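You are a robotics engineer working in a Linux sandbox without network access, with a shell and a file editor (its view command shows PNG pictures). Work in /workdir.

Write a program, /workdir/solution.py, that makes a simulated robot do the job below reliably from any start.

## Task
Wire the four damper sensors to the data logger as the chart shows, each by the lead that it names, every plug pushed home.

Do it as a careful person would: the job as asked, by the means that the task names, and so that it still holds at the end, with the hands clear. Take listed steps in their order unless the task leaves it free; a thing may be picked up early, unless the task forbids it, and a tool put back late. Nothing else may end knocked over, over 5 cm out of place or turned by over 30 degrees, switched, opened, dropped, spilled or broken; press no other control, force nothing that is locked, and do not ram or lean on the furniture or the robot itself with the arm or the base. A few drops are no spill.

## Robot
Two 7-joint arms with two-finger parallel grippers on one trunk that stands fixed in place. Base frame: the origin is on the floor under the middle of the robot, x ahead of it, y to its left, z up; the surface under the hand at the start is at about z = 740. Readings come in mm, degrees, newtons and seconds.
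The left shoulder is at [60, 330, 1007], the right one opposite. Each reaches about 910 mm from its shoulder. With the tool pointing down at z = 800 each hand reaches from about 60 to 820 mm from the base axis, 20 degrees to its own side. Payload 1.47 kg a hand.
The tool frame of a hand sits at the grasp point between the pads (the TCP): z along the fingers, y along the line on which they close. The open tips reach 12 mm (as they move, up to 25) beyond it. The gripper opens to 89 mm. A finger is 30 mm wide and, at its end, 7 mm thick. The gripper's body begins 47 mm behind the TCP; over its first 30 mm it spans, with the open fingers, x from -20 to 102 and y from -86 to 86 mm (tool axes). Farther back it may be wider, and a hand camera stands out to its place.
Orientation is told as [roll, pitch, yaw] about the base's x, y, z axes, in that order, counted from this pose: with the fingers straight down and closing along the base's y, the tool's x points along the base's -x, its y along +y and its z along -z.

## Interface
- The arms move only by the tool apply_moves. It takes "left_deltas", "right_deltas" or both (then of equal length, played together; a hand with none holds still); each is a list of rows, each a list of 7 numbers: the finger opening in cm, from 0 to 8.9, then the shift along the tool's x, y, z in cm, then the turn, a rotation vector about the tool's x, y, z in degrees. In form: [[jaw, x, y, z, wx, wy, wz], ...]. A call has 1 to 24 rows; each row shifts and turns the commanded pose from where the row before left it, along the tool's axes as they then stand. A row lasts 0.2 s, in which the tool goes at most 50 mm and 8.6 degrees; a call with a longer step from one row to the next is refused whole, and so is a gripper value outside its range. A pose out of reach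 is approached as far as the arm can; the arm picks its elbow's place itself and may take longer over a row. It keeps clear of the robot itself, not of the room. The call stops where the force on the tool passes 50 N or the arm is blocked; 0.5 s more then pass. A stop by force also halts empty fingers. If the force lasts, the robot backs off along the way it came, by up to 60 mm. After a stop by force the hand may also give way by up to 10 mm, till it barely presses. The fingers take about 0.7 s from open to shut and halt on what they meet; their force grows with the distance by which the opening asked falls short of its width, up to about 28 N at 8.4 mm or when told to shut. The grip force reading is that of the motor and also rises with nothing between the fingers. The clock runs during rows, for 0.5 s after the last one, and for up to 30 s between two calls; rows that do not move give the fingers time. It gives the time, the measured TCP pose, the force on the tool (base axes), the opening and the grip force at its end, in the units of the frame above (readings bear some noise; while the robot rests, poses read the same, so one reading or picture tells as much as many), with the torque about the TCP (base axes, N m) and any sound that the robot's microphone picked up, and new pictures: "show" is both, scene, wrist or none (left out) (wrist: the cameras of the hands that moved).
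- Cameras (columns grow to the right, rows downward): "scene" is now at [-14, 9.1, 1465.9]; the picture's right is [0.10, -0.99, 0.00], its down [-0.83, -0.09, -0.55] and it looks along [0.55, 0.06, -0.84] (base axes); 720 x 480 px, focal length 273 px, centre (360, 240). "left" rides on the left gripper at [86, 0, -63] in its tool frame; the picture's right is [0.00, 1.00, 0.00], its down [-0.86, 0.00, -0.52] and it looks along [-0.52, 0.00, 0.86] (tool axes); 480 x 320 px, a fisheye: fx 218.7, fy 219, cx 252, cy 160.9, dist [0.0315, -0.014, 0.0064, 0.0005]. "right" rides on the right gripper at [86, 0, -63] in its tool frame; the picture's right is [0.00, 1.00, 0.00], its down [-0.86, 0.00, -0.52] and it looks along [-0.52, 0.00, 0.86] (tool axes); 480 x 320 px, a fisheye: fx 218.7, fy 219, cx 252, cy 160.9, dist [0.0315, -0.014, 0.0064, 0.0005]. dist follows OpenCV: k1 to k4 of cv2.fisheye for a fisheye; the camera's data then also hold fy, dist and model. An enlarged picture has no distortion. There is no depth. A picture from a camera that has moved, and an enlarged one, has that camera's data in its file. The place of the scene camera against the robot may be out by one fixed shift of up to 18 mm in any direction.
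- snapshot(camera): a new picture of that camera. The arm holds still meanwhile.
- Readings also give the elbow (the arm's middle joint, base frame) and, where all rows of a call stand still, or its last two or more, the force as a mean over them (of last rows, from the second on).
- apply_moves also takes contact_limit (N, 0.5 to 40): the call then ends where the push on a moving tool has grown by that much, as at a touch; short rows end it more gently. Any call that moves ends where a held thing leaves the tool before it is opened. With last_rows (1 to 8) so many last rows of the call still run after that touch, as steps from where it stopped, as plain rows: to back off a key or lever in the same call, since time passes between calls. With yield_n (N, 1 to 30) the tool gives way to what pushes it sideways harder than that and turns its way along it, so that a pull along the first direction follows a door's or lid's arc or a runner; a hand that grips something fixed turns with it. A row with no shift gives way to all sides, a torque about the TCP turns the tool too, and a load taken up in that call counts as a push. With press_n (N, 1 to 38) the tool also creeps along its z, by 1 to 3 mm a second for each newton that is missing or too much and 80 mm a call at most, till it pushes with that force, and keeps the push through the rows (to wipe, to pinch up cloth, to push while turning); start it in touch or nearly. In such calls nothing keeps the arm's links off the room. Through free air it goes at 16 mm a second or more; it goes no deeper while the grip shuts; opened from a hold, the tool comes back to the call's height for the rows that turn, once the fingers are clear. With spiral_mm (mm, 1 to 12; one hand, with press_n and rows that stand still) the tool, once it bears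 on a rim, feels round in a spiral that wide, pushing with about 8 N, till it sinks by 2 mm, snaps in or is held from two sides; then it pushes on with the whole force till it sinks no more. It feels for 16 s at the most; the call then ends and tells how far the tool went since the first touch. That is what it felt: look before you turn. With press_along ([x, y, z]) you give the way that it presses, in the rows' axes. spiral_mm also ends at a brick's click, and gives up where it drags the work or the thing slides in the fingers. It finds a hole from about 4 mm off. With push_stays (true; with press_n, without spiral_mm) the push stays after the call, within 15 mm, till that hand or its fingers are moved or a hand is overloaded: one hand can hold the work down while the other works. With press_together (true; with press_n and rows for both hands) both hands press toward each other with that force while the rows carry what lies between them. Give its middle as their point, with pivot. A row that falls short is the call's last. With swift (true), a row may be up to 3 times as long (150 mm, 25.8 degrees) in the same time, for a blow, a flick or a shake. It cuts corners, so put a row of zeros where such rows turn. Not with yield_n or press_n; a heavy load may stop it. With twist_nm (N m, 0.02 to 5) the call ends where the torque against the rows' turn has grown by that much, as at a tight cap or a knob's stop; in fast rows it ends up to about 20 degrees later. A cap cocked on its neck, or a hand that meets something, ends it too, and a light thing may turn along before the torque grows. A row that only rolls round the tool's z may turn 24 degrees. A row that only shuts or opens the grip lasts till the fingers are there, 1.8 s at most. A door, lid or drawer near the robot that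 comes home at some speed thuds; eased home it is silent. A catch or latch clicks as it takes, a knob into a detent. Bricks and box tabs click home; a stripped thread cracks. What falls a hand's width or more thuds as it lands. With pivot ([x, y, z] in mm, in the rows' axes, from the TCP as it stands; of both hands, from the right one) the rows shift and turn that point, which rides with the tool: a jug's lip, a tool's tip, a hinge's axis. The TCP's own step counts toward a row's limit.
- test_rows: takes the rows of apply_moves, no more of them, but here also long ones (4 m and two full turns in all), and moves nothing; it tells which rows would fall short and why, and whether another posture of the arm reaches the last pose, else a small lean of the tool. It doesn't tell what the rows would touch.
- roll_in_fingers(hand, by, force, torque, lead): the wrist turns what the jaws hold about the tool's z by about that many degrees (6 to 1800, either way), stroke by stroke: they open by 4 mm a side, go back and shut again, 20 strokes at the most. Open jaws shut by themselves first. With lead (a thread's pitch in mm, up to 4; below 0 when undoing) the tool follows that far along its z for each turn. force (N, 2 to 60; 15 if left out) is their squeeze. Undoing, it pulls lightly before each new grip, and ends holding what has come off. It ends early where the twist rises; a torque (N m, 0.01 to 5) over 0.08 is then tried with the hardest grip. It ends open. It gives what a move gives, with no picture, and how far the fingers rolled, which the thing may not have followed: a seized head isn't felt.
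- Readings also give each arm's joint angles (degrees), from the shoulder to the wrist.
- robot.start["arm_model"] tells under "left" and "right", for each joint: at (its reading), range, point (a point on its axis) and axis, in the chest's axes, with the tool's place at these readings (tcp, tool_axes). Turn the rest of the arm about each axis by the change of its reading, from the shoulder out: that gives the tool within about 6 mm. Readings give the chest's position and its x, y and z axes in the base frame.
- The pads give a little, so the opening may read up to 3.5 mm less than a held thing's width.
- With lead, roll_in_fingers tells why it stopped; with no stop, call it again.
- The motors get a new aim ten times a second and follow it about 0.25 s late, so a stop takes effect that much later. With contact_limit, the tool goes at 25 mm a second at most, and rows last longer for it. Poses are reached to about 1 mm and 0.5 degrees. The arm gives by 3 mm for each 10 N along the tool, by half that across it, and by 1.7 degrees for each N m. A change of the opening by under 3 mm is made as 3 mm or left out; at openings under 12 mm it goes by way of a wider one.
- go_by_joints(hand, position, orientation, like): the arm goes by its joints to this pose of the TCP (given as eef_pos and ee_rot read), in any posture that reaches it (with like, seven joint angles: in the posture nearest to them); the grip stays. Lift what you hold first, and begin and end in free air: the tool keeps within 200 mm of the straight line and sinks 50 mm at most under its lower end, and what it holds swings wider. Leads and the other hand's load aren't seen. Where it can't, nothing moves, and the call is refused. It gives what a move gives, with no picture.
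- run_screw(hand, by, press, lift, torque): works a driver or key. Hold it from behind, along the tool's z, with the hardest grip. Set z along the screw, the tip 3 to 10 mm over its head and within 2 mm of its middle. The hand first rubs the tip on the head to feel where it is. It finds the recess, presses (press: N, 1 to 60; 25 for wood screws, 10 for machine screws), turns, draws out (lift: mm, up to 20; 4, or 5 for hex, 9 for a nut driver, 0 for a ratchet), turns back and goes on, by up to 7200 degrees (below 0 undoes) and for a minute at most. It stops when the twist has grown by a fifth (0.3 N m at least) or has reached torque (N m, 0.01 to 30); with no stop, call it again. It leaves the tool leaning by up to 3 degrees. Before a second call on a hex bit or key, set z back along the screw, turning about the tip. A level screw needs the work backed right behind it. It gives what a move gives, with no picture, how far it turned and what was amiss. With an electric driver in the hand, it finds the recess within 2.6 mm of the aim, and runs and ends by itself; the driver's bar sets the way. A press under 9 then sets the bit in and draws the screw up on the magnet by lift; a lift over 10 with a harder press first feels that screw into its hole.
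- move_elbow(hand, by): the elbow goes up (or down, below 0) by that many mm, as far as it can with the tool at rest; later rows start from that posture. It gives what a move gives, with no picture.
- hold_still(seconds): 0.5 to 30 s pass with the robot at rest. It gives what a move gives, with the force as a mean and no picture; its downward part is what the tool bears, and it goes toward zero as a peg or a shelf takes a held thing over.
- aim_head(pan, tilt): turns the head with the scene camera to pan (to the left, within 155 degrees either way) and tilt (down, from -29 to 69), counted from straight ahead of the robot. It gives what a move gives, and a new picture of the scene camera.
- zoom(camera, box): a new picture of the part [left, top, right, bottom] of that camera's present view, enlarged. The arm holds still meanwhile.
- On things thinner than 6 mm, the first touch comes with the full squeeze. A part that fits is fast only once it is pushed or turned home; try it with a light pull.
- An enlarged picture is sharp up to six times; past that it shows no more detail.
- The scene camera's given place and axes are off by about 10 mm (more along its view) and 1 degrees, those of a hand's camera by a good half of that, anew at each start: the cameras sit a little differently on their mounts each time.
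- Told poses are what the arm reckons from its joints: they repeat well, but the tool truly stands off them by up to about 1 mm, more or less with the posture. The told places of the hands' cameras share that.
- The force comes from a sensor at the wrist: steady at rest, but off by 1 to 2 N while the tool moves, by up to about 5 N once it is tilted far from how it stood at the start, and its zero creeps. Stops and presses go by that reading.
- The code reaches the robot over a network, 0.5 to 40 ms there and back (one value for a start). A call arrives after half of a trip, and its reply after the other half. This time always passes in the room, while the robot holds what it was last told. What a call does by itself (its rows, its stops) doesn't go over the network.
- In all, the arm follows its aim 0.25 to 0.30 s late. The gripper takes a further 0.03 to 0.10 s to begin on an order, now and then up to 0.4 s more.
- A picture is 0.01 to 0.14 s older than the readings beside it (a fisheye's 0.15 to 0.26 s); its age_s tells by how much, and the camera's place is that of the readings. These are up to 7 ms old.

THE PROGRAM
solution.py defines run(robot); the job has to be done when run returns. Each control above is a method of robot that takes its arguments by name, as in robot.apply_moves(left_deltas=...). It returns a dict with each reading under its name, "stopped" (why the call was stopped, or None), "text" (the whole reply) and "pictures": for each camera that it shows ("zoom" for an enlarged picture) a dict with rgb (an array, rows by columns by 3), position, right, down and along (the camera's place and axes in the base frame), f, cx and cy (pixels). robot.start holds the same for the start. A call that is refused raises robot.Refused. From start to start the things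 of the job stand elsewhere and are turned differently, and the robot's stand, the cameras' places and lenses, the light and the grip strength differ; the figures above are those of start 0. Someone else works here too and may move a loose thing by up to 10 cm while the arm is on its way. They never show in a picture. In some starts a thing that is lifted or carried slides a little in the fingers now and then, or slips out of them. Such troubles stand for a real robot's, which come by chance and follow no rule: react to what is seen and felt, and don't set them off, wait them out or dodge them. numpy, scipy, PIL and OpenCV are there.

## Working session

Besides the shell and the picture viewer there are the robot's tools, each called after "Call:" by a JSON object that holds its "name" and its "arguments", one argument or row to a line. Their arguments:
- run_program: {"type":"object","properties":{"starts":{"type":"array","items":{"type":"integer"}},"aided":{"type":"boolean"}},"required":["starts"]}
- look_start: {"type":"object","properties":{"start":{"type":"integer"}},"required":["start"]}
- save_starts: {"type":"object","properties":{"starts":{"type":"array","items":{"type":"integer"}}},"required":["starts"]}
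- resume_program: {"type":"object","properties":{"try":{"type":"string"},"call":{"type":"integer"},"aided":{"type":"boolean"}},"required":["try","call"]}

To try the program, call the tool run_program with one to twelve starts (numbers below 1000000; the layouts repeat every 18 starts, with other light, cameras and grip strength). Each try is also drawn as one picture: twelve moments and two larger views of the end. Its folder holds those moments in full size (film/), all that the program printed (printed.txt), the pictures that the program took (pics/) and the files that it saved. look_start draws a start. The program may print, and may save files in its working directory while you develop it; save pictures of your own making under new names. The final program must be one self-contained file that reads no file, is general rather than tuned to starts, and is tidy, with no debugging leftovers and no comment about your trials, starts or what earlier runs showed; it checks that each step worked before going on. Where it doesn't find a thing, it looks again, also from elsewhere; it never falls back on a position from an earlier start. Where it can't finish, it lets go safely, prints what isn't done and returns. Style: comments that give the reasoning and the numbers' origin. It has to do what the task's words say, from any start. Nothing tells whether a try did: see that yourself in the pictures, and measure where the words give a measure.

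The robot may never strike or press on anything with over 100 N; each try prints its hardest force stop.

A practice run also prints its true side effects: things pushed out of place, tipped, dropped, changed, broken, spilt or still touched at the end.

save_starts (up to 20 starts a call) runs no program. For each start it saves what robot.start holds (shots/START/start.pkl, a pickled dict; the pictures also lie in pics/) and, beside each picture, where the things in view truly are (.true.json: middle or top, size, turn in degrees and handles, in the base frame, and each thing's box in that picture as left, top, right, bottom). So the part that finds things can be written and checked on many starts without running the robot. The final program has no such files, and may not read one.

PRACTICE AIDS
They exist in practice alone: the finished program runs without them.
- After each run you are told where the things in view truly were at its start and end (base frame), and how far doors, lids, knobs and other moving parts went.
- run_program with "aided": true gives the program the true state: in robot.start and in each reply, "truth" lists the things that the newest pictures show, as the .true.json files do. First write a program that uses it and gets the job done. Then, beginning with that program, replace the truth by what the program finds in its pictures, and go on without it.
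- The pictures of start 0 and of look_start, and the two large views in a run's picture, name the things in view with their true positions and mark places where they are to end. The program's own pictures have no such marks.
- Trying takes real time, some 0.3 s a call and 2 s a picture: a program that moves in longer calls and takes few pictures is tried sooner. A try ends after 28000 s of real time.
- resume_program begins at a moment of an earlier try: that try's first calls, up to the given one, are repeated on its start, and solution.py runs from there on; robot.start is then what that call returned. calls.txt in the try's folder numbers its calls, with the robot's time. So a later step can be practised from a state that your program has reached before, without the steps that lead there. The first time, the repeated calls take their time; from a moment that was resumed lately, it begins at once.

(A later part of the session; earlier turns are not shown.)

```bash
cd /workdir; cat src/c_plug.py src/d_hand.py
```

```text
# --------------------------------------------------------------------- plugs

def arc(s, radius, half_angle, count):
    """Points on a circle round a plug's axis, to both sides of its top."""
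    angles = np.radians(np.linspace(-half_angle, half_angle, count))
    return np.column_stack([np.full(count, s), radius * np.sin(angles), radius * np.cos(angles)])


def square(s, half_width, half_height):
    return np.array([(s, a * half_width, b * half_height) for a in (-1, 1) for b in (-1, 1)])


# The convex parts of a plug, each with what it looks like.  The body's edges are bevelled by 2.5 mm.
PLUG_PARTS = [(look, np.vstack(sections)) for look, *sections in (
    ("coloured", arc(-32, CABLE_WIDTH / 2, 180, 21), arc(-27, CABLE_WIDTH / 2, 180, 21)),
    ("black", arc(-27, 3.0, 180, 21), arc(-15, 4.9, 180, 21)),
    ("coloured", square(-15, 5, 5), *(square(s, *size) for s in (-12.5, 6.5) for size in ((7.5, 5), (5, 7.5))),
     square(9, 5, 5)),
    ("metal", arc(9, 6.5, 180, 21), arc(17, 6.5, 180, 21)))]

# The sharp edges that a hand's camera sees of the plug in its fingers.
PLUG_EDGES = [arc(-27, CABLE_WIDTH / 2, 70, 5), arc(-15, 4.9, 80, 9), arc(9.3, 6.5, 28, 7), arc(17, 6.5, 70, 7),
              *(np.linspace((s, -4.5, z), (s, 4.5, z), 7) for s, z in ((-15, 5), (-12.5, 7.5), (6.5, 7.5))),
              *(np.linspace(first, last, count) * [1, side, 1] for side in (-1, 1) for first, last, count in (
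                  ((-27, 3, 0), (-15, 4.9, 0), 7), ((-15, 5, 5), (-12.5, 5, 7.5), 3), ((-15, 5, -5), (-12.5, 7.5, -5), 3),
                  ((-12.5, 7.5, 5), (6.5, 7.5, 5), 7), ((-12.5, 5, 7.5), (6.5, 5, 7.5), 7), ((6.5, 5, 7.5), (6.5, 7.5, 5), 4)))]


class Plug:
    """A plug's pose: its middle, and its axes (x toward the pin, z up) as columns."""

    def __init__(self, colour, middle, axes):
        self.colour, self.middle, self.axes = colour, middle, axes

    def at(self, s):
        return self.middle + s * self.axes[:, 0]

    def placed(self, points):
        return self.middle + points @ self.axes.T

    def among(self, plugs):
        """Whether one of these is the same plug, which two fits may place up to a body's length apart."""
        return any(other.colour == self.colour and np.linalg.norm(other.middle - self.middle) < 20 for other in plugs)

    @property
    def yaw(self):
        return np.degrees(np.arctan2(self.axes[1, 0], self.axes[0, 0]))

    @property
    def pitch(self):
        """Positive when the pin points down."""
        return -np.degrees(np.arcsin(self.axes[2, 0]))

    def moved(self, change):
        """Shifted and turned about its body's middle, along its own axes."""
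        axes = self.axes @ turned(*change[3:])
        return Plug(self.colour, self.at(BODY_MIDDLE) + self.axes @ change[:3] - BODY_MIDDLE * axes[:, 0], axes)


class Outline:
    """Tells how well a plug in a given pose covers its colours in one view."""

    LOOKS = ("coloured", "black", "metal")

    def __init__(self, view, plug, margin, shaded=False):
        self.view = view
        scale = view.focal[0] / ((plug.middle - view.eye) @ view.axes[2])     # pixels a mm
        ends = view.project([plug.at(-32), plug.at(17)])
        reach = (margin + BODY_WIDTH / 2) * scale
        size = np.array(view.rgb.shape[1::-1])
        self.corner = np.clip(ends.min(axis=0) - reach, 0, size - 2).astype(int)
        right, bottom = np.clip(ends.max(axis=0) + reach, self.corner + 2, size).astype(int)
        self.enlarged = int(np.ceil(3.5 / scale))       # the outline is drawn to 0.3 mm or better
        hsv = to_hsv(cv2.resize(view.rgb[self.corner[1]:bottom, self.corner[0]:right], None,
                                fx=self.enlarged, fy=self.enlarged))
        coloured = colourness(hsv, plug.colour, shaded)
        # Another lead may lie over the plug, so its colour counts neither for nor against.
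        self.foreign = np.max([colourness(hsv, colour) for colour in HUES if colour != plug.colour], axis=0)
        black = ramp(hsv[2], 0.34, 0.22) * (1 - coloured)
        self.gains = [gain * (1 - self.foreign) for gain in (2 * coloured - 1, black - 0.5 - coloured / 2, -coloured / 2)]
        self.area = max(cv2.countNonZero(self.draw(plug)[0]), 300 * (scale * self.enlarged) ** 2)

    def draw(self, plug):
        """A mask for each look; the parts nearer to the camera are drawn over the others."""
        canvas = np.zeros(self.foreign.shape, np.uint8)
        eye = (self.view.eye - plug.middle) @ plug.axes[:, 0]
        for look, points in sorted(PLUG_PARTS, key=lambda part: -abs(min(max(eye, part[1][0, 0]), part[1][-1, 0]) - eye)):
            uv = (self.view.project(plug.placed(points)) - self.corner) * self.enlarged - 0.5
            cv2.fillConvexPoly(canvas, cv2.convexHull(np.int32(16 * uv + 0.5)), 1 + self.LOOKS.index(look), shift=4)
        return [cv2.compare(canvas, 1 + k, cv2.CMP_EQ) for k in range(len(self.LOOKS))]

    def match(self, plug):
        """About 1 for a plug that is seen whole, 0 or less for none."""
        return sum(cv2.mean(gain, mask)[0] * cv2.countNonZero(mask)
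                   for gain, mask in zip(self.gains, self.draw(plug))) / self.area

    def covered(self, plug):
        """The share of the plug that other leads hide."""
        return cv2.mean(self.foreign, np.max(self.draw(plug), axis=0))[0]


def descend(cost, start, stride, most=200):
    """A simplex search over the six numbers of a pose."""
    return minimize(cost, start, method="Nelder-Mead", options=dict(
        initial_simplex=start + stride * np.vstack([np.zeros(6), np.eye(6)]), xatol=0.02, fatol=2e-4, maxfev=most))


def fit_plug(views, plug, spread, strides=(0.6, 0.25, 0.1), shaded=False):
    """The pose that matches the views' colours best, and how well.

    `spread` tells how far the true pose may be from `plug`: along its x, y
    and z and about them.  A slight pull toward `plug` settles what the
    pictures leave open.
    """
    spread = np.array(spread, float)
    outlines = [Outline(view, plug, 6 + 1.5 * spread[:3].max(), shaded) for view in views]

    def cost(change):
        moved = plug.moved(change * spread)
        return 0.002 * change @ change - np.mean([outline.match(moved) for outline in outlines])

    change = np.zeros(6)
    for stride in strides:                  # the simplex is renewed, as it stalls in long valleys
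        result = descend(cost, change, stride)
        change = result.x
    return plug.moved(change * spread), -result.fun


def fit_edges(view, plug):
    """Lay a held plug's edges on those in the picture.

    The pads and the collar mirror the body's colour, which misleads the fit by
    colours by up to 4 degrees, 2 mm at the pin's tip; the edges stay true.
    """
    middles = np.vstack([(edge[1:] + edge[:-1]) / 2 for edge in PLUG_EDGES])
    ways = np.vstack([np.diff(edge, axis=0) for edge in PLUG_EDGES])
    spread = np.array([1, 0.4, 1, 3, 3, 1])
    for blur, starts in ((3, np.vstack([np.zeros(6), np.eye(6)[3:5], -np.eye(6)[3:5]])), (1.5, [np.zeros(6)])):
        picture = np.sqrt(cv2.GaussianBlur(np.float32(view.rgb) / 255, (0, 0), blur))   # the root lifts the shade
        slopes = [cv2.Sobel(picture, cv2.CV_32F, *way) * blur / 8 for way in ((1, 0), (0, 1))]
        along = view.project(plug.placed(middles + ways)) - view.project(plug.placed(middles))
        normals = along[:, ::-1] * [1, -1] / np.linalg.norm(along, axis=1, keepdims=True)

        def cost(change):
            uv = np.float32(view.project(plug.moved(change * spread).placed(middles)) - 0.5)[None]
            step = sum(cv2.remap(slope, uv, None, cv2.INTER_LINEAR)[0] * normals[:, k:k + 1]
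                       for k, slope in enumerate(slopes))
            return 0.0003 * change @ change - np.mean(np.sqrt(np.linalg.norm(step, axis=1)))

        best = min((descend(cost, start, blur / 6, 400) for start in starts), key=lambda result: result.fun)
        plug = plug.moved(best.x * spread)
    return plug


class Plan:
    """The leads as seen straight from above, on a level at which plugs lie."""

    def __init__(self, views, middle, half_width, half_length, step):
        self.views, self.step = views, step
        self.points = sheet(middle, -Y, -X, half_width, half_length, step)
        hsv = to_hsv(flatten(views, self.points))
        self.masks = {colour: np.uint8(colourness(hsv, colour) > 0.5) for colour in HUES}
        self.leads = np.max(list(self.masks.values()), axis=0)

    def view_of(self, place):
        return max(self.views, key=lambda view: unit(place - view.eye) @ unit(view.sight))

    def bodies(self, colour):
        """Places where a colour is as thick as a plug's body, and no wider."""
        mask = self.masks[colour]
        # Another lead may lie over the body, and a highlight may bleach its middle.
        whole = cv2.morphologyEx(mask, cv2.MORPH_CLOSE, disc(7 / self.step))
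        whole = whole | cv2.dilate(mask, disc(9 / self.step)) * (self.leads > mask)
        whole = ndimage.binary_fill_holes(whole & self.leads) & (cv2.dilate(mask, disc(11 / self.step)) > 0)
        radius = cv2.distanceTransform(np.uint8(whole), cv2.DIST_L2, 5) * self.step
        share = cv2.blur(np.float32(mask), (int(13 / self.step),) * 2)
        # A plug fills a tenth of the 80 mm round it; the yellow floor and the blue frame fill more.
        crowded = ndimage.uniform_filter(np.float32(mask), int(80 / self.step), mode="constant") > 0.24
        count, labels, stats, _ = cv2.connectedComponentsWithStats(np.uint8((radius > 5) & (share > 0.45)))
        return [np.average(self.points[labels == k], axis=0, weights=radius[labels == k] - 4.9)
                for k in range(1, count) if stats[k, 2:4].max() * self.step < 36 and not crowded[labels == k].any()]

    def plugs(self, rig, colours=HUES):
        """The loose plugs in sight, best match first."""
        found = []
        for colour in colours:
            for place in self.bodies(colour):
                view = self.view_of(place)
                in_front = view.slide_to(place, rig.middle) + (PIN_TIP - PIN_LENGTH - BODY_MIDDLE) * rig.inward
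                if np.linalg.norm(rig.sockets - in_front, axis=1).min() < 9:
                    continue                # this one is in a socket
                on_lid = view.slide_to(place, (BOX_TOP + BODY_WIDTH / 2) * Z)
                if rig.floor_under(on_lid) == BOX_TOP:
                    place = on_lid
                if not rig.on_bench(place):
                    continue
                around = [Plug(colour, place - BODY_MIDDLE * heading(yaw), turned(0, 0, yaw))
                          for yaw in range(0, 360, 15)]
                outline = Outline(view, around[0], 35)
                found.append(fit_plug([view], max(around, key=outline.match), (3, 3, 1, 3, 3, 10), [0.6]))
        print("      seen", [(p.colour[0], round(float(m), 2)) for p, m in found])  #DBG
        return [plug for plug, match in sorted(found, key=lambda pair: -pair[1]) if match > 0.45]


def finger_corners(views):
    """The outer corners of the two fingertips, in like views against different backgrounds.

    Only the fingers are dark in all of them, whatever leads and shadows lie behind.
    """
    value = np.max([to_hsv(view.rgb)[2] / np.percentile(view.rgb, 75) for view in views], axis=0)
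    value = value[:int(0.8 * len(value))]       # lower down the gripper's body may show
    middle = value.shape[1] // 2
    level = (np.percentile(value, 5) + np.median(value)) / 2
    count, labels, stats, centres = cv2.connectedComponentsWithStats(
        cv2.morphologyEx(np.uint8(value < level), cv2.MORPH_OPEN, disc(5)))
    corners = []
    for side in (-1, 1):
        fingers = [k for k in range(1, count) if side * (centres[k, 0] - middle) > 0 and k in labels[-1]]
        if not fingers or stats[fingers, cv2.CC_STAT_HEIGHT].max() < 50:
            raise Trouble("a finger is not in sight")
        finger = labels == max(fingers, key=lambda k: stats[k, cv2.CC_STAT_HEIGHT])
        top = np.argmax(finger.any(axis=1))
        # The outer edge is straight for 9 mm (45 pixels) and the end for 4.5 mm (25 pixels).
        rows = np.arange(top + 6, top + 30)
        edge = np.polyfit(rows, [np.flatnonzero(finger[row])[-(side > 0)] + (side > 0) for row in rows], 1)
        columns = int(np.polyval(edge, top)) - side * np.arange(5, 17)
        row = np.argmax(finger[:, columns], axis=0).mean()
        corners.append((np.polyval(edge, row - 0.5), row))
    return np.array(corners)


# --------------------------------------------------------------------- hands

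TIP = 25.0                  # the fingertips reach this far past the TCP at the openings used here
FINGER_HALF_WIDTH, FINGER_THICKNESS = 15.0, 7.0                   # given with the task
# At an opening of 60 the tips' outer corners toward the camera (tool axes, as measured).
SPREAD_JAW, SPREAD_CORNER = 60.0, np.array([15.0, 38.0, 20.8])
WIDE_JAW = 26.0             # leaves 5 mm to each side of a plug
NARROW_JAW = 19.5           # leaves too little for a cable to get between a finger and the plug
PARKED_JOINTS = [20.0, -63.0, -25.0, 143.0, -22.0, 97.0, -129.0]  # as read with the elbow up and outward


class Link:
    """The robot and its latest readings."""

    def __init__(self, robot):
        self.robot, self.now = robot, robot.start

    def call(self, control, **arguments):
        try:
            reply = getattr(self.robot, control)(**arguments)
        except self.robot.Refused as refusal:
            raise Trouble(f"{control} was refused: {refusal}")
        if "left_eef_pos" in reply:
            self.now = reply
        if reply.get("stopped") and "as much as was asked" not in reply["stopped"]: print("      STOP", control, reply["stopped"][:110])  #DBG
        self.truth = reply.get("truth") or getattr(self, "truth", [])  #DBG
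        self.count = getattr(self, "count", 0) + 1  #DBG
        return reply

    def zoom(self, camera, box):
        return self.call("zoom", camera=camera, box=box)["pictures"]["zoom"]


class Hand:
    """One arm with its gripper and camera.  A pose is a position and (roll, pitch, yaw)."""

    def __init__(self, link, side):
        self.link, self.side = link, side
        self.outward = 1 if side == "left" else -1
        self.jaw = float(np.clip(self.read("gripper_width"), 0, 89))
        self.fix = np.zeros(6)
        self.load = None                # the plug last taken, in the tool's axes
        self.grasp = None               # the way it was taken
        self.zero = np.zeros(3)         # of the force sensor, which creeps
        picture = link.call("snapshot", camera=side)["pictures"][side]
        self.lens = dict(picture, position=(picture["position"] - self.position) @ self.axes,
                         **{way: picture[way] @ self.axes for way in ("right", "down", "along")})

    def read(self, name):
        return np.array(self.link.now[f"{self.side}_{name}"], float)

    @property
    def position(self):
        return self.read("eef_pos")

    @property
    def axes(self):
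        return tool_axes(*self.read("ee_rot"))

    @property
    def angles(self):
        roll, pitch, yaw = self.read("ee_rot")
        return np.array([roll, pitch, self.unwound(yaw)])

    def unwound(self, yaw):
        """A yaw in the wrist's range: its last joint ends a little inward of straight ahead."""
        return self.outward * ((self.outward * yaw + 45) % 360 - 45)

    @property
    def force(self):
        return self.read("contact_force") - self.zero

    def tare(self):
        self.zero = self.read("contact_force")

    @property
    def holding(self):
        return self.jaw == 0 and self.read("gripper_width") > BODY_WIDTH - 3

    @property
    def plug(self):
        """Where the held plug is now."""
        return Plug(self.load.colour, self.position + self.axes @ self.load.middle, self.axes @ self.load.axes)

    @plug.setter
    def plug(self, plug):
        self.load = Plug(plug.colour, (plug.middle - self.position) @ self.axes, self.axes.T @ plug.axes)

    def for_tip(self, place, angles):
        """The pose that brings the held plug's tip to a place."""
        return place - tool_axes(*angles) @ self.load.at(PIN_TIP), angles

    @property
    def camera(self):
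        """The hand camera as it stands now, to aim a zoom with."""
        return View(dict(self.lens, position=self.position + self.axes @ self.lens["position"],
                         **{way: self.axes @ self.lens[way] for way in ("right", "down", "along")}),
                    self.fix, self.axes)

    def look(self, point, half_width):
        return View(self.link.zoom(self.side, self.camera.box(point, half_width)), self.fix, self.axes)

    def row(self, shift=(0, 0, 0), turn=(0, 0, 0)):
        return [float(value) for value in (self.jaw / 10, *np.divide(shift, 10), *turn)]

    def rows(self, poses, pace, turn_pace=8, start=None):
        """Rows along straight lines through the poses, of at most `pace` mm each."""
        rows, (position, angles) = [], start or (self.position, self.angles)
        for goal, (roll, pitch, yaw) in poses:
            way, turn = goal - position, np.array([roll, pitch, self.unwound(yaw)]) - angles
            count = int(np.ceil(max(np.linalg.norm(way) / pace, np.linalg.norm(turn) / turn_pace, 1)))
            for k in range(count):
                before, after = (tool_axes(*(angles + turn * j / count)) for j in (k, k + 1))
                rows.append(self.row(way / count @ before, Rotation.from_matrix(before.T @ after).as_rotvec(degrees=True)))
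            position, angles = goal, angles + turn
        return rows

    def play(self, rows, **options):
        for first in range(0, len(rows), 24):
            reply = self.link.call("apply_moves", **{f"{self.side}_deltas": rows[first:first + 24]}, **options)
            if reply["stopped"]:
                break
        return reply

    def reaches(self, *poses):
        reply = self.link.call("test_rows", **{f"{self.side}_deltas": self.rows(poses, 300, 45)[:24]})
        if "every row is in reach" not in reply["text"]: print("      reach", self.side, reply["text"][:200])  #DBG
        return "every row is in reach" in reply["text"]

    def approach(self, *poses, pace=45):
        """Through free air, as far as the arm reaches.  A still row lets it come to rest before a picture."""
        reply = self.play(self.rows(poses, pace) + [self.row()])
        if reply["stopped"]:
            raise Trouble(f"the {self.side} hand was stopped: {reply['stopped']}")

    def move(self, *poses, pace=45, within=3.0):
        """Through free air, and all the way to the last pose."""
        for _ in range(2):
            self.approach(*poses, pace=pace)
            poses = poses[-1:]
            goal, angles = poses[0]
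            miss = np.linalg.norm(self.position - goal)
            twist = Rotation.from_matrix(self.axes.T @ tool_axes(*angles)).magnitude()
            if miss < within and twist < np.radians(2):
                return
            if miss > 2: print("      miss %.1f twist %.1f" % (miss, np.degrees(twist)))  #DBG
        if miss > max(within, 4) or twist > np.radians(4):
            raise Trouble(f"the {self.side} hand does not reach {goal.round()}")

    def feel(self, *poses, pace=4.0, limit=3.0):
        """Slowly through the poses; tells whether something was met.

        3 N is the least that stands clear of the force sensor's error in motion.
        """
        return bool(self.play(self.rows(poses, pace), contact_limit=limit)["stopped"])

    def shift(self, way):
        """A step from the commanded pose, which under load is not the measured one."""
        count = int(np.ceil(max(np.linalg.norm(way) / 8, 1)))
        self.play([self.row(way / count @ self.axes)] * count)

    def grip(self, jaw):
        """Drive the fingers to an opening, and tell where they halt."""
        self.jaw = jaw
        self.play([self.row()])
        return float(self.read("gripper_width"))

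    def rise(self, height=TRAVEL_Z):
        """The pose straight up from here, if the hand is lower than that."""
        return [(np.append(self.position[:2], height), self.angles)] * int(self.position[2] < height - 10)

    def park(self):
        """High and to the side, where the scene camera sees past the arm."""
        place, angles = np.array([250.0, 420 * self.outward, TABLE_Z + 310]), [0.0, 0.0, 45.0 * self.outward]
        if np.linalg.norm(self.position - place) > 5:
            self.approach(*self.rise(), (place, angles))
        # With its elbow inward the arm hides a third of the bench, and the wrist's range is another.
        if np.abs(self.read("joint angles") - PARKED_JOINTS).max() > 25:
            print("      reposture", self.side, self.read("joint angles"), self.position)  #DBG
            if self.position[2] < place[2] - 80:
                raise Trouble(f"the {self.side} hand does not rise")
            self.link.call("go_by_joints", hand=self.side, position=place.tolist(), orientation=angles, like=PARKED_JOINTS)

    def turn_shoulder(self):
        """Take up the same pose with the shoulder's first joint half a turn on, where it has room the other way.

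        With the elbow right over the shoulder, the hand hardly moves meanwhile.
        """
        pose = self.position, self.angles
        self.approach((pose[0] + 100 * Z, pose[1]))
        self.link.call("move_elbow", hand=self.side, by=200)
        joints = self.read("joint angles") * [1, -1, 1, 1, 1, 1, 1]
        joints[[0, 2]] -= 180 * np.sign(joints[[0, 2]])
        self.link.call("go_by_joints", hand=self.side, position=self.position.tolist(),
                       orientation=self.read("ee_rot").tolist(), like=joints.tolist())
        print("      shoulder turned", joints, self.read("joint angles"), self.link.now["text"][:80])  #DBG
        self.approach(pose)

    def calibrate(self, places):
        """Correct the camera's told place, off by some 6 mm, by where it sees the fingertips."""
        self.jaw, self.fix, box, views = SPREAD_JAW, np.zeros(6), None, []
        for place in places:
            self.move((place, (0, 0, 0)))
            corner = SPREAD_CORNER + (self.read("gripper_width") - SPREAD_JAW) / 2 * Y
            corners = self.position + np.array([corner * [1, -1, 1], corner]) @ self.axes.T
            box = box or self.camera.box(corners.mean(axis=0), 52)
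            views.append(View(self.link.zoom(self.side, box), self.fix, self.axes))
        self.fix = camera_fix(views[-1], corners, finger_corners(views), 6, 0.6)
        print("   ", self.side, "fix", self.fix.round(2))  #DBG


def gripper_outline(jaw):
    """Corners of the gripper's lowest 100 mm in the tool's axes, measured from its silhouette."""
    levels = ((FINGER_HALF_WIDTH, jaw / 2 + FINGER_THICKNESS, TIP),      # tips
              (FINGER_HALF_WIDTH, jaw / 2 + 14, TIP - 9),                # fingers
              (FINGER_HALF_WIDTH, jaw / 2 + 14, TIP - 45),               # their joints
              (20, jaw / 2 + 51, TIP - 70))                              # linkage
    points = [(a * x, b * y, z) for x, y, z in levels for a in (-1, 1) for b in (-1, 0, 1)]
    return np.array(points + [(102, y, TIP - 72) for y in (-30, 30)])   # the camera's bracket
```

```bash
cd /workdir; cat src/e_grasp.py; sed -n 1,260p src/f_job.py
```

```text
# -------------------------------------------------------------------- grasps

GRIP_DEPTH = TIP - 6        # of a plug's axis in the tool: the tips then end 1.5 mm over the bench
GRIP_S = -7.0               # along the plug; when it is home, the fingers stand 9 mm off the box
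LEAN = 12                   # the most that still brings the tips past the axis of a plug on the bench
PLUG_WEIGHT = 40            # as an obstacle, of each 24 mm2 of another plug: it does not give way
LEAST_X = 260               # nearer to the trunk the wrist does not bend enough to point straight down


class Grasp:
    """A way of taking a plug from above, with its pin pointing away from the camera.

    The fingers stand `s` along the plug, open by `jaw`, and end `gap` over
    the floor.  They may lean sideways, and stand askew by `twist`, as they
    square the plug when they shut.  With a `sweep` (along and across the
    plug) they come down that far off, and brush other leads aside on their
    way in.
    """

    def __init__(self, plug, floor, s=GRIP_S, jaw=WIDE_JAW, lean=0, twist=0, gap=1.4, sweep=(0, 0)):
        self.plug, self.s, self.jaw, self.sweep = plug, s, jaw + 0.55 * abs(twist), sweep
        # Slopes under 5 degrees and heights under 2.5 mm are within the error of measuring.
        self.angles = (lean, np.clip(plug.pitch, -30, 30) * (abs(plug.pitch) > 5), plug.yaw + twist)
        self.axes = tool_axes(*self.angles)
        self.centre, down = plug.at(s), self.axes[:, 2]
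        if plug.middle[2] < floor + BODY_WIDTH / 2 + 2.5:
            self.centre[2] = floor + BODY_WIDTH / 2
        outline = gripper_outline(self.jaw) @ self.axes.T
        lowest = outline[:, 2].min()
        depth = GRIP_DEPTH - 3              # deeper where the floor allows it, as a height may be 3 mm out
        too_low = floor + gap - (self.centre[2] - depth * down[2] + lowest)
        self.position = self.centre - (depth + max(too_low, 0)) * down
        self.path = [self.position]
        if sweep[1]:                        # just over the plug's top, and so under the middle of a cable on it
            self.path.insert(0, self.position + (self.centre[2] + BODY_WIDTH / 2 + 1.2 - self.position[2] - lowest) * Z)
        if any(sweep):
            self.path.insert(0, self.path[0] + sweep[0] * heading(plug.yaw) + sweep[1] * heading(plug.yaw + 90))
        self.outline = np.vstack([place + outline for place in self.path])

    @property
    def kind(self):
        return tuple(np.sign(self.sweep))

    @property
    def poses(self):
        """From above the leads down to the plug."""
        first = self.path[0] + (TIP - 6 + self.centre[2] + 55 - self.path[0][2]) * -self.axes[:, 2]
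        return [(place, self.angles) for place in (first, *self.path)]

    def bite(self, position):
        """How far the tips reach past the plug's axis, with the tool at a position."""
        return (position - self.centre) @ self.axes[:, 2] + TIP

    def obstruction(self, obstacles):
        """The weight of the obstacles under or between the fingertips, where these come down."""
        def under(offset):
            size = FINGER_HALF_WIDTH + 3, self.jaw / 2 + FINGER_THICKNESS + 0.5
            return (np.abs(obstacles[:, :2] - (self.s, 0) - offset) < size).all(axis=1)

        weight = obstacles[:, 2]
        # A sweep from the side passes over a neighbouring plug, which thus stays in the way.
        return weight[under(self.sweep) | under((0, 0)) & (weight == PLUG_WEIGHT) & bool(self.sweep[1])].sum()


def obstacles_round(plug, plan, plugs):
    """Rows of (along, across, weight) for what lies round a plug.

    The weight is an area in mm2, scaled by how likely the thing stands in the
    way: the tips stay over a cable beside the plug or press it down, but one
    that crosses the plug would be gripped with it.
    """
    ways = np.column_stack([heading(plug.yaw), heading(plug.yaw + 90)])
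    rows = []
    for colour, mask in plan.masks.items():
        flat = (plan.points[mask > 0] - plug.middle) @ ways
        flat = flat[(np.abs(flat) < 75).all(axis=1) & ((colour != plug.colour) | (np.abs(flat[:, 1]) > 13))]
        crossing = np.sum((np.abs(flat - [BODY_MIDDLE, 0]) < [17, 4]).all(axis=1)) * plan.step ** 2 > 10
        weight = 1 if crossing else 0.05
        rows.append(np.column_stack([flat, np.full(len(flat), weight * plan.step ** 2)]))
    for other in plugs:
        if not other.among([plug]):
            body = other.placed(np.array([(s, y, 0) for s in range(-22, 25, 4) for y in (-6, 0, 6) if s < 17 or not y]))
            rows.append(np.column_stack([(body - plug.middle) @ ways, np.full(len(body), PLUG_WEIGHT)]))
    return np.vstack(rows)


def grasps_for(plug, floor, obstacles, twist, failed):
    """All ways of taking a plug, the most promising first; `failed` are the kinds that did not work."""
    sweeps = [(0, 0), *((along, 0) for along in (20, 30, 40, 50)),
              *((0, side * across) for side in (-1, 1) for across in (20, 28, 36))]
    options = []
    for (s, lean, jaw, sweep) in product((GRIP_S, -11, -4), (0, LEAN, -LEAN), (WIDE_JAW, NARROW_JAW), sweeps):
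        grasp = Grasp(plug, floor, s, jaw, lean, twist, sweep=sweep)
        if any(sweep) or grasp.obstruction(obstacles) > 0.3:        # the tips then stay over cables on the bench
            grasp = Grasp(plug, floor, s, jaw, lean, twist, CABLE_WIDTH + 0.9, sweep)
        bite = grasp.bite(grasp.position)
        # Each departure from the plain grasp has its price, in mm2 of obstacles.
        cost = (grasp.obstruction(obstacles) + (20 + 0.3 * np.abs(sweep).sum()) * any(sweep)
                + 40 * failed.count(grasp.kind) + 3 * (s != GRIP_S) + 2 * (jaw != WIDE_JAW) + abs(lean)
                + 4 * max(6 - bite, 0))
        if bite > -2:
            options.append((cost, grasp))
        grasp.cost = cost  #DBG
    return [grasp for _, grasp in sorted(options, key=lambda option: option[0])]


# ------------------------------------------------------------------- the job

class Job:
    def __init__(self, robot):
        self.link = Link(robot)
        self.hands = [Hand(self.link, side) for side in ("left", "right")]
        self.scene = self.rig = self.plan = None
        self.scene_fix = np.zeros(6)
        self.colour_of = {}             # socket: colour of the lead that belongs in it
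        self.mouths = {}                # socket: the hand that served it, and where that hand saw its mouth
        self.entered = set()            # sockets with their plug in them
        self.home = {}                  # those in which it is home: where the scene camera should see it
        self.failures = Counter()       # for each socket; under None, those in looking over the bench
        self.failed_grasps = defaultdict(list)
        self.mirages = []               # plugs that the scene camera saw, and a hand camera did not

    # ---- getting to know the place

    def overview(self, point, half_width):
        return View(self.link.zoom("scene", self.scene.box(point, half_width)), self.scene_fix)

    def prepare(self):
        # Another aim of the head gives another view, should the first not do.
        for pan, tilt in ((0, 50), (0, 42), (10, 52), (-10, 52)):
            try:
                for hand in self.hands:
                    hand.park()
                self.scene_fix = np.zeros(6)
                self.scene = View(self.link.call("aim_head", pan=pan, tilt=tilt)["pictures"]["scene"])
                return self.study_rig()
            except SETBACKS as trouble:
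                import traceback; isinstance(trouble, Trouble) or traceback.print_exc()  #DBG
                print("looking again:", trouble)
        raise Trouble("the rig and its chart could not be made out")

    def study_rig(self):
        guess = find_logger(self.overview(np.array([540, 0, SOCKET_Z]), 540))
        fronts = [self.overview(guess + y * Y, 190) for y in (280, 0, -280)]
        seen = find_sockets(fronts, guess)
        # The chart stands on the bench behind the rig and is 420 wide.
        wiring = read_chart(self.overview(guess + 250 * X + 165 * Z, 420), fronts, seen)
        self.colour_of = {socket: colour for colour, pair in wiring.items() for socket in pair}
        for colour, (sensor, channel) in wiring.items():
            print(f"{colour} lead: sensor {SENSORS.index(sensor) + 1} from the left to CH {CHANNELS.index(channel) + 1}")
        ends = [self.measure_socket(hand, seen[k]) for hand, k in zip(self.hands, (0, -1))]
        if abs(np.linalg.norm(ends[0] - ends[1]) - np.ptp(SOCKET_Y)) > 10:
            raise Trouble("the outer sockets are not where they seemed to be")
        self.rig = Rig(*ends)
        self.scene_fix = camera_fix(fronts[1], self.rig.sockets, fronts[1].project(seen), 12, 1)
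        self.scene = self.scene.fixed(self.scene_fix)
        print("    rig", self.rig.middle.round(1), round(self.rig.yaw, 2), np.linalg.norm(ends[0] - ends[1]).round(1), "scene fix", self.scene_fix.round(1))  #DBG

    def measure_socket(self, hand, rough):
        """The scene camera may be out by 25 mm, so a hand camera looks at the socket from near by."""
        hand.calibrate([rough - (140 + 20 * k) * X - 60 * k * hand.outward * Y + 75 * Z for k in (2, 1, 0)])
        hand.move((rough - 85 * X + 60 * Z, (0, 0, 0)))
        view = hand.look(rough, 45)
        # A socket has its true size only on the right plane; its known height then tells the place.
        guesses = [rough + offset * X for offset in range(-24, 25, 12)]
        for reach in (40, 4):
            socket = find_socket(view, guesses, X, reach)
            print("      socket score %.2f" % self_score[0], socket)  #DBG
            if socket is None:
                raise Trouble("a socket is not where it seemed to be")
            guesses = [view.slide_to(socket, SOCKET_Z * Z)]
        hand.park()
        return guesses[0]

    def bench(self, y):
        """The middle of the free bench at a distance to the left, at the height of a plug that lies there."""
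        return self.rig.middle - 130 * self.rig.inward + y * Y + (TABLE_Z + BODY_WIDTH / 2 - SOCKET_Z) * Z

    def open_sockets(self, colour):
        return [k for k in sorted(self.colour_of) if self.colour_of[k] == colour and k not in self.entered]

    def survey(self):
        """Check that the plugs put in are still in; gives the loose plugs, as many as are wanted."""
        self.plan = Plan([self.overview(self.bench(y), 320) for y in (270, -270)], self.bench(0), 600, 290, 1.0)
        for socket in self.mouths:
            seated = self.rig.seated(self.colour_of[socket], socket)
            plug, match = fit_plug([self.plan.view_of(seated.middle)], seated, (3, 1.5, 0.3, 1, 1, 2), (0.6, 0.2))
            print("      in %d: %.2f" % (socket, match), (plug.middle - seated.middle).round(1))  #DBG
            self.entered.discard(socket)
            if match > 0.35:
                self.entered.add(socket)
            if socket in self.home:
                self.home[socket] = self.home[socket] or plug
                # This camera places a plug to 1.5 mm; one that has not snapped in sticks out by 4 or more.
                if match <= 0.35 or (self.home[socket].middle - plug.middle) @ self.rig.inward > 3:
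                    print(f"the plug in socket {socket + 1} does not seem to be home")
                    del self.home[socket]
        plugs = self.plan.plugs(self.rig, [colour for colour in HUES if self.open_sockets(colour)])
        return self.wanted(plug for plug in plugs if not plug.among(self.mirages))

    def wanted(self, plugs):
        """The first plugs of each colour that its open sockets call for, none of them twice."""
        kept = []
        for plug in plugs:
            like = [other for other in kept if other.colour == plug.colour]
            if len(like) < len(self.open_sockets(plug.colour)) and not plug.among(like):
                kept.append(plug)
                self.note("loose", plug)  #DBG
        return kept

    def search(self):
        """Look for the plugs that the scene camera misses with the hands' cameras."""
        found, self.mirages = [], []
        for hand in self.hands:
            hand.jaw = 89.0
            for y in (420, 130):
                middle = self.bench(y * hand.outward)
                hand.approach((middle + 240 * Z, (0, 0, 90 * hand.outward)))
                found += Plan([hand.look(middle, 200)], middle, 200, 200, 1.0).plugs(self.rig)
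            hand.park()
        return self.wanted(found)

    def note(self, text, plug):  #DBG
        T = [t for t in self.link.truth if t["name"] == plug.colour + " plug"]  #DBG
        t = min(T, key=lambda t: np.linalg.norm(t["centre"] - plug.middle)) if T else None  #DBG
        err = "err %s tilt %s" % ((plug.middle - t["centre"]).round(1), t.get("tilt")) if T else ""  #DBG
        print("      %s %s" % (text, plug.colour), plug.middle.round(1), "d %.0f yaw %.0f pitch %.1f" % (-self.rig.depth(plug.middle), plug.yaw, plug.pitch), err)  #DBG

    # ---- choosing what to do next

    def lack_of_room(self, grasp):
        """How much farther from the rig the gripper would have to be, with 3 mm to spare."""
        return self.rig.intrusion(grasp.outline, self.entered) + 3

    def cramped(self, plug):
        """How far a plug has to be drawn out before it can be taken, with 4 mm for the error of its place."""
        floor = self.rig.floor_under(plug.middle)
        return max(min(self.lack_of_room(Grasp(plug, floor, jaw=NARROW_JAW, lean=lean)) for lean in (0, LEAN, -LEAN)) + 4, 0)

    def cost(self, plug, socket, loose):
        """What speaks against dealing with this plug next."""
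        rig, others = self.rig, [other for other in loose if other is not plug]
        cost = 30 * self.failures[socket] ** 2 - 0.2 * rig.depth(plug.middle)
        if self.cramped(plug):
            # It is slid out first, unless it would run into a plug that can go before.
            return cost - 200 + 500 * any(abs((other.middle - plug.middle) @ rig.left) < 45
                                          and -110 < rig.depth(other.middle) < rig.depth(plug.middle) for other in others)
        # A plugged cable sweeps out by some 200 mm in a quarter turn: toward the middle from
        # a sensor, and from the logger toward where it lay.  Plugs there had better go first.
        side = -np.sign(SOCKET_Y[socket]) if socket in SENSORS else np.sign(rig.across(plug.middle))
        turn = np.linspace(0, np.pi / 2, 20)[:, None]
        cable = rig.sockets[socket] - (25 + 180 * np.sin(turn)) * rig.inward + 130 * side * (1 - np.cos(turn)) * rig.left
        for other in others:
            distance = np.linalg.norm((cable - other.at(BODY_MIDDLE))[:, :2], axis=1).min()
            cost += ramp(distance, 85, 45) * (700 if self.cramped(other) else 250 if rig.depth(other.middle) > -120 else 150)
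            if other.colour == plug.colour:     # if dragged along, the other end comes to lie under the cables
                cost += 450 * ramp(np.linalg.norm(other.middle - rig.sockets[socket]), LEAD_SPAN - 50, LEAD_SPAN + 100)
        plain = Grasp(plug, rig.floor_under(plug.middle), jaw=NARROW_JAW)
        return cost + min(plain.obstruction(obstacles_round(plug, self.plan, loose)), 200)

    def choose(self, loose):
        """The loose plug to deal with next and its socket, or None."""
        options = []
        for colour in HUES:
            sockets = self.open_sockets(colour)
            plugs = sorted((plug for plug in loose if plug.colour == colour), key=lambda plug: -plug.middle[1])
            if len(plugs) == 1:         # the nearer socket, if the lead's other end is not in sight
                sockets.sort(key=lambda k: np.linalg.norm(self.rig.sockets[k] - plugs[0].middle))
            options += [(plug, socket) for plug, socket in zip(plugs, sockets) if self.failures[socket] < MOST_FAILURES]
        print("      costs", [(p.colour[0], k, int(self.cost(p, k, loose))) for p, k in options])  #DBG
        return min(options, key=lambda option: self.cost(*option, loose), default=None)

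    def reaches(self, hand, grasp, socket):
        at_socket = (self.rig.sockets[socket] - 20 * self.rig.inward + GRIP_DEPTH * Z, (0, 0, self.rig.yaw))
        return hand.reaches(*grasp.poses, grasp.poses[0], at_socket)

    def hand_for(self, plug, socket):
        """The hand that has to turn least, of those that reach both plug and socket, and the twist that it needs."""
        floor, y = self.rig.floor_under(plug.middle), self.rig.sockets[socket][1]
        hands = sorted(self.hands, key=lambda hand: abs(hand.unwound(plug.yaw)) - 0.2 * hand.outward * y)
        for twist, hand, lean in product((0, 20, 40), hands, (0, LEAN, -LEAN)):
            if self.reaches(hand, Grasp(plug, floor, lean=lean, twist=twist * hand.outward), socket):
                return hand, twist * hand.outward
        raise Trouble(f"no hand reaches the {plug.colour} plug")

    # ---- taking a plug

    def inspect(self, hand, plug, yaw):
        """The plug's exact pose from two views 60 mm apart, and the obstacles round it."""
        height = self.rig.floor_under(plug.middle) + TRAVEL_Z - TABLE_Z
        # The step is across the camera's view, so the fingers never hide the plug.
        aside = 60 * heading(yaw + 90)
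        aside *= np.sign(aside @ ([400, 250 * hand.outward, 0] - plug.middle)) or 1
        hand.jaw, views, seen = WIDE_JAW, [], []
        for offset in (aside, 0):
            place = np.append(plug.at(BODY_MIDDLE)[:2], height) + offset
            hand.approach(*hand.rise(height), (np.maximum(place, [LEAST_X, -np.inf, 0]), (0, 0, yaw)))
            views.append(hand.look(plug.middle, 70))
            plan = Plan(views[-1:], plug.middle, 72, 72, 0.5)
            plugs = plan.plugs(self.rig)
            # A plug that other leads cut up is still found by starting from where it was.
            mine = [other for other in plugs if other.colour == plug.colour] or [
                fit for fit, match in [fit_plug(views[-1:], plug, (6, 6, 1, 3, 3, 15))] if match > 0.35]
            if not mine:
                self.mirages.append(plug)
                raise Trouble(f"the {plug.colour} plug is no longer where it was")
            plug = min(mine, key=lambda other: np.linalg.norm(other.middle - plug.middle))
            seen.append(plug)
        # The two lines of sight cross at the plug's true height.
        rays = [unit(plug.middle - view.eye) for plug, view in zip(seen, views)]
        reach = np.linalg.lstsq(np.column_stack([rays[0], -rays[1]]), views[1].eye - views[0].eye, rcond=None)[0]
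        plug, match = fit_plug(views, Plug(plug.colour, views[1].eye + reach[1] * rays[1], plug.axes), (2, 2, 2, 8, 10, 4))
        self.note("stereo %.2f" % match, plug)  #DBG
        lowest = self.rig.floor_under(plug.middle) + BODY_WIDTH / 2
        if match < 0.35 or plug.middle[2] < lowest - 15:
            raise Trouble(f"the {plug.colour} plug could not be measured")
        if plug.middle[2] < lowest + 2.5:   # within the error of measuring, it lies flat on its floor
            plug.middle = views[1].slide_to(plug.middle, lowest * Z)
        return plug, obstacles_round(plug, plan, [other for other in plugs if other is not seen[-1]])

    def slide(self, hand, plug, distance):
        """Draw a plug out from the boxes under the shut fingertips, pressing lightly on its top.

        Facing the boxes the gripper is only 20 mm deep, so it gets at plugs
        that lie too near them to be taken.  The plug rolls, and so follows by
        some 0.6 of the way; the stroke ends before the fingers run off it.
        """
        rig, angles, body = self.rig, (0, 0, self.rig.yaw), plug.at(BODY_MIDDLE)
        place = body + min(8, -23 - rig.depth(body)) * rig.inward
        stroke = min(distance / 0.6, max((FINGER_HALF_WIDTH + (place - body) @ rig.inward) / 0.4, 20))
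        flat = np.append(place[:2], TABLE_Z + BODY_WIDTH + TIP)
        top = max(plug.at(-27)[2], plug.at(17)[2]) + BODY_WIDTH / 2 + TIP
        hand.jaw = 0.0
        hand.move((np.append(place[:2], TRAVEL_Z), angles), (flat + 42 * Z, angles))     # still over any plug in a socket
        if not hand.feel((flat - 5 * Z, angles)) or hand.position[2] > top + 7:
            raise Trouble(f"the fingers did not come down on the {plug.colour} plug")
        print("    slide %.0f" % stroke, "touch %.1f" % (hand.position[2] - flat[2]))  #DBG
        count = int(np.clip(stroke / 2.5, 1, 24))
        hand.play([hand.row(-rig.inward * stroke / count @ hand.axes)] * count, press_n=3)
        hand.shift(16 * Z)
        return Plug(plug.colour, plug.middle - 0.6 * stroke * rig.inward, plug.axes)

    def make_room(self, plug):
        """Slide a plug out until the gripper has room to take it."""
        hand = self.hands[int(plug.middle[1] < 0)]
        try:
            for stroke in range(5):
                plug, _ = self.inspect(hand, plug, self.rig.yaw)
                if stroke and not self.cramped(plug):
                    return
                plug = self.slide(hand, plug, self.cramped(plug) + 16)      # room enough to stand upright
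            raise Trouble(f"the {plug.colour} plug does not come away from the boxes")
        finally:
            self.let_go(hand)

    def take(self, hand, plug, socket, twist):
        """Grip a plug by the flats of its body, and lift it."""
        plug, obstacles = self.inspect(hand, plug, plug.yaw + twist)
        floor, colour = self.rig.floor_under(plug.middle), plug.colour
        roomy = [grasp for grasp in grasps_for(plug, floor, obstacles, twist, self.failed_grasps[socket])
                 if self.lack_of_room(grasp) <= 0]
        # Reach hangs mostly on the lean, so the best few of each lean are tried.
        tried = [grasp for k, grasp in enumerate(roomy) if sum(other.angles == grasp.angles for other in roomy[:k]) < 3]
        grasp = next((grasp for grasp in tried if self.reaches(hand, grasp, socket)), None)
```

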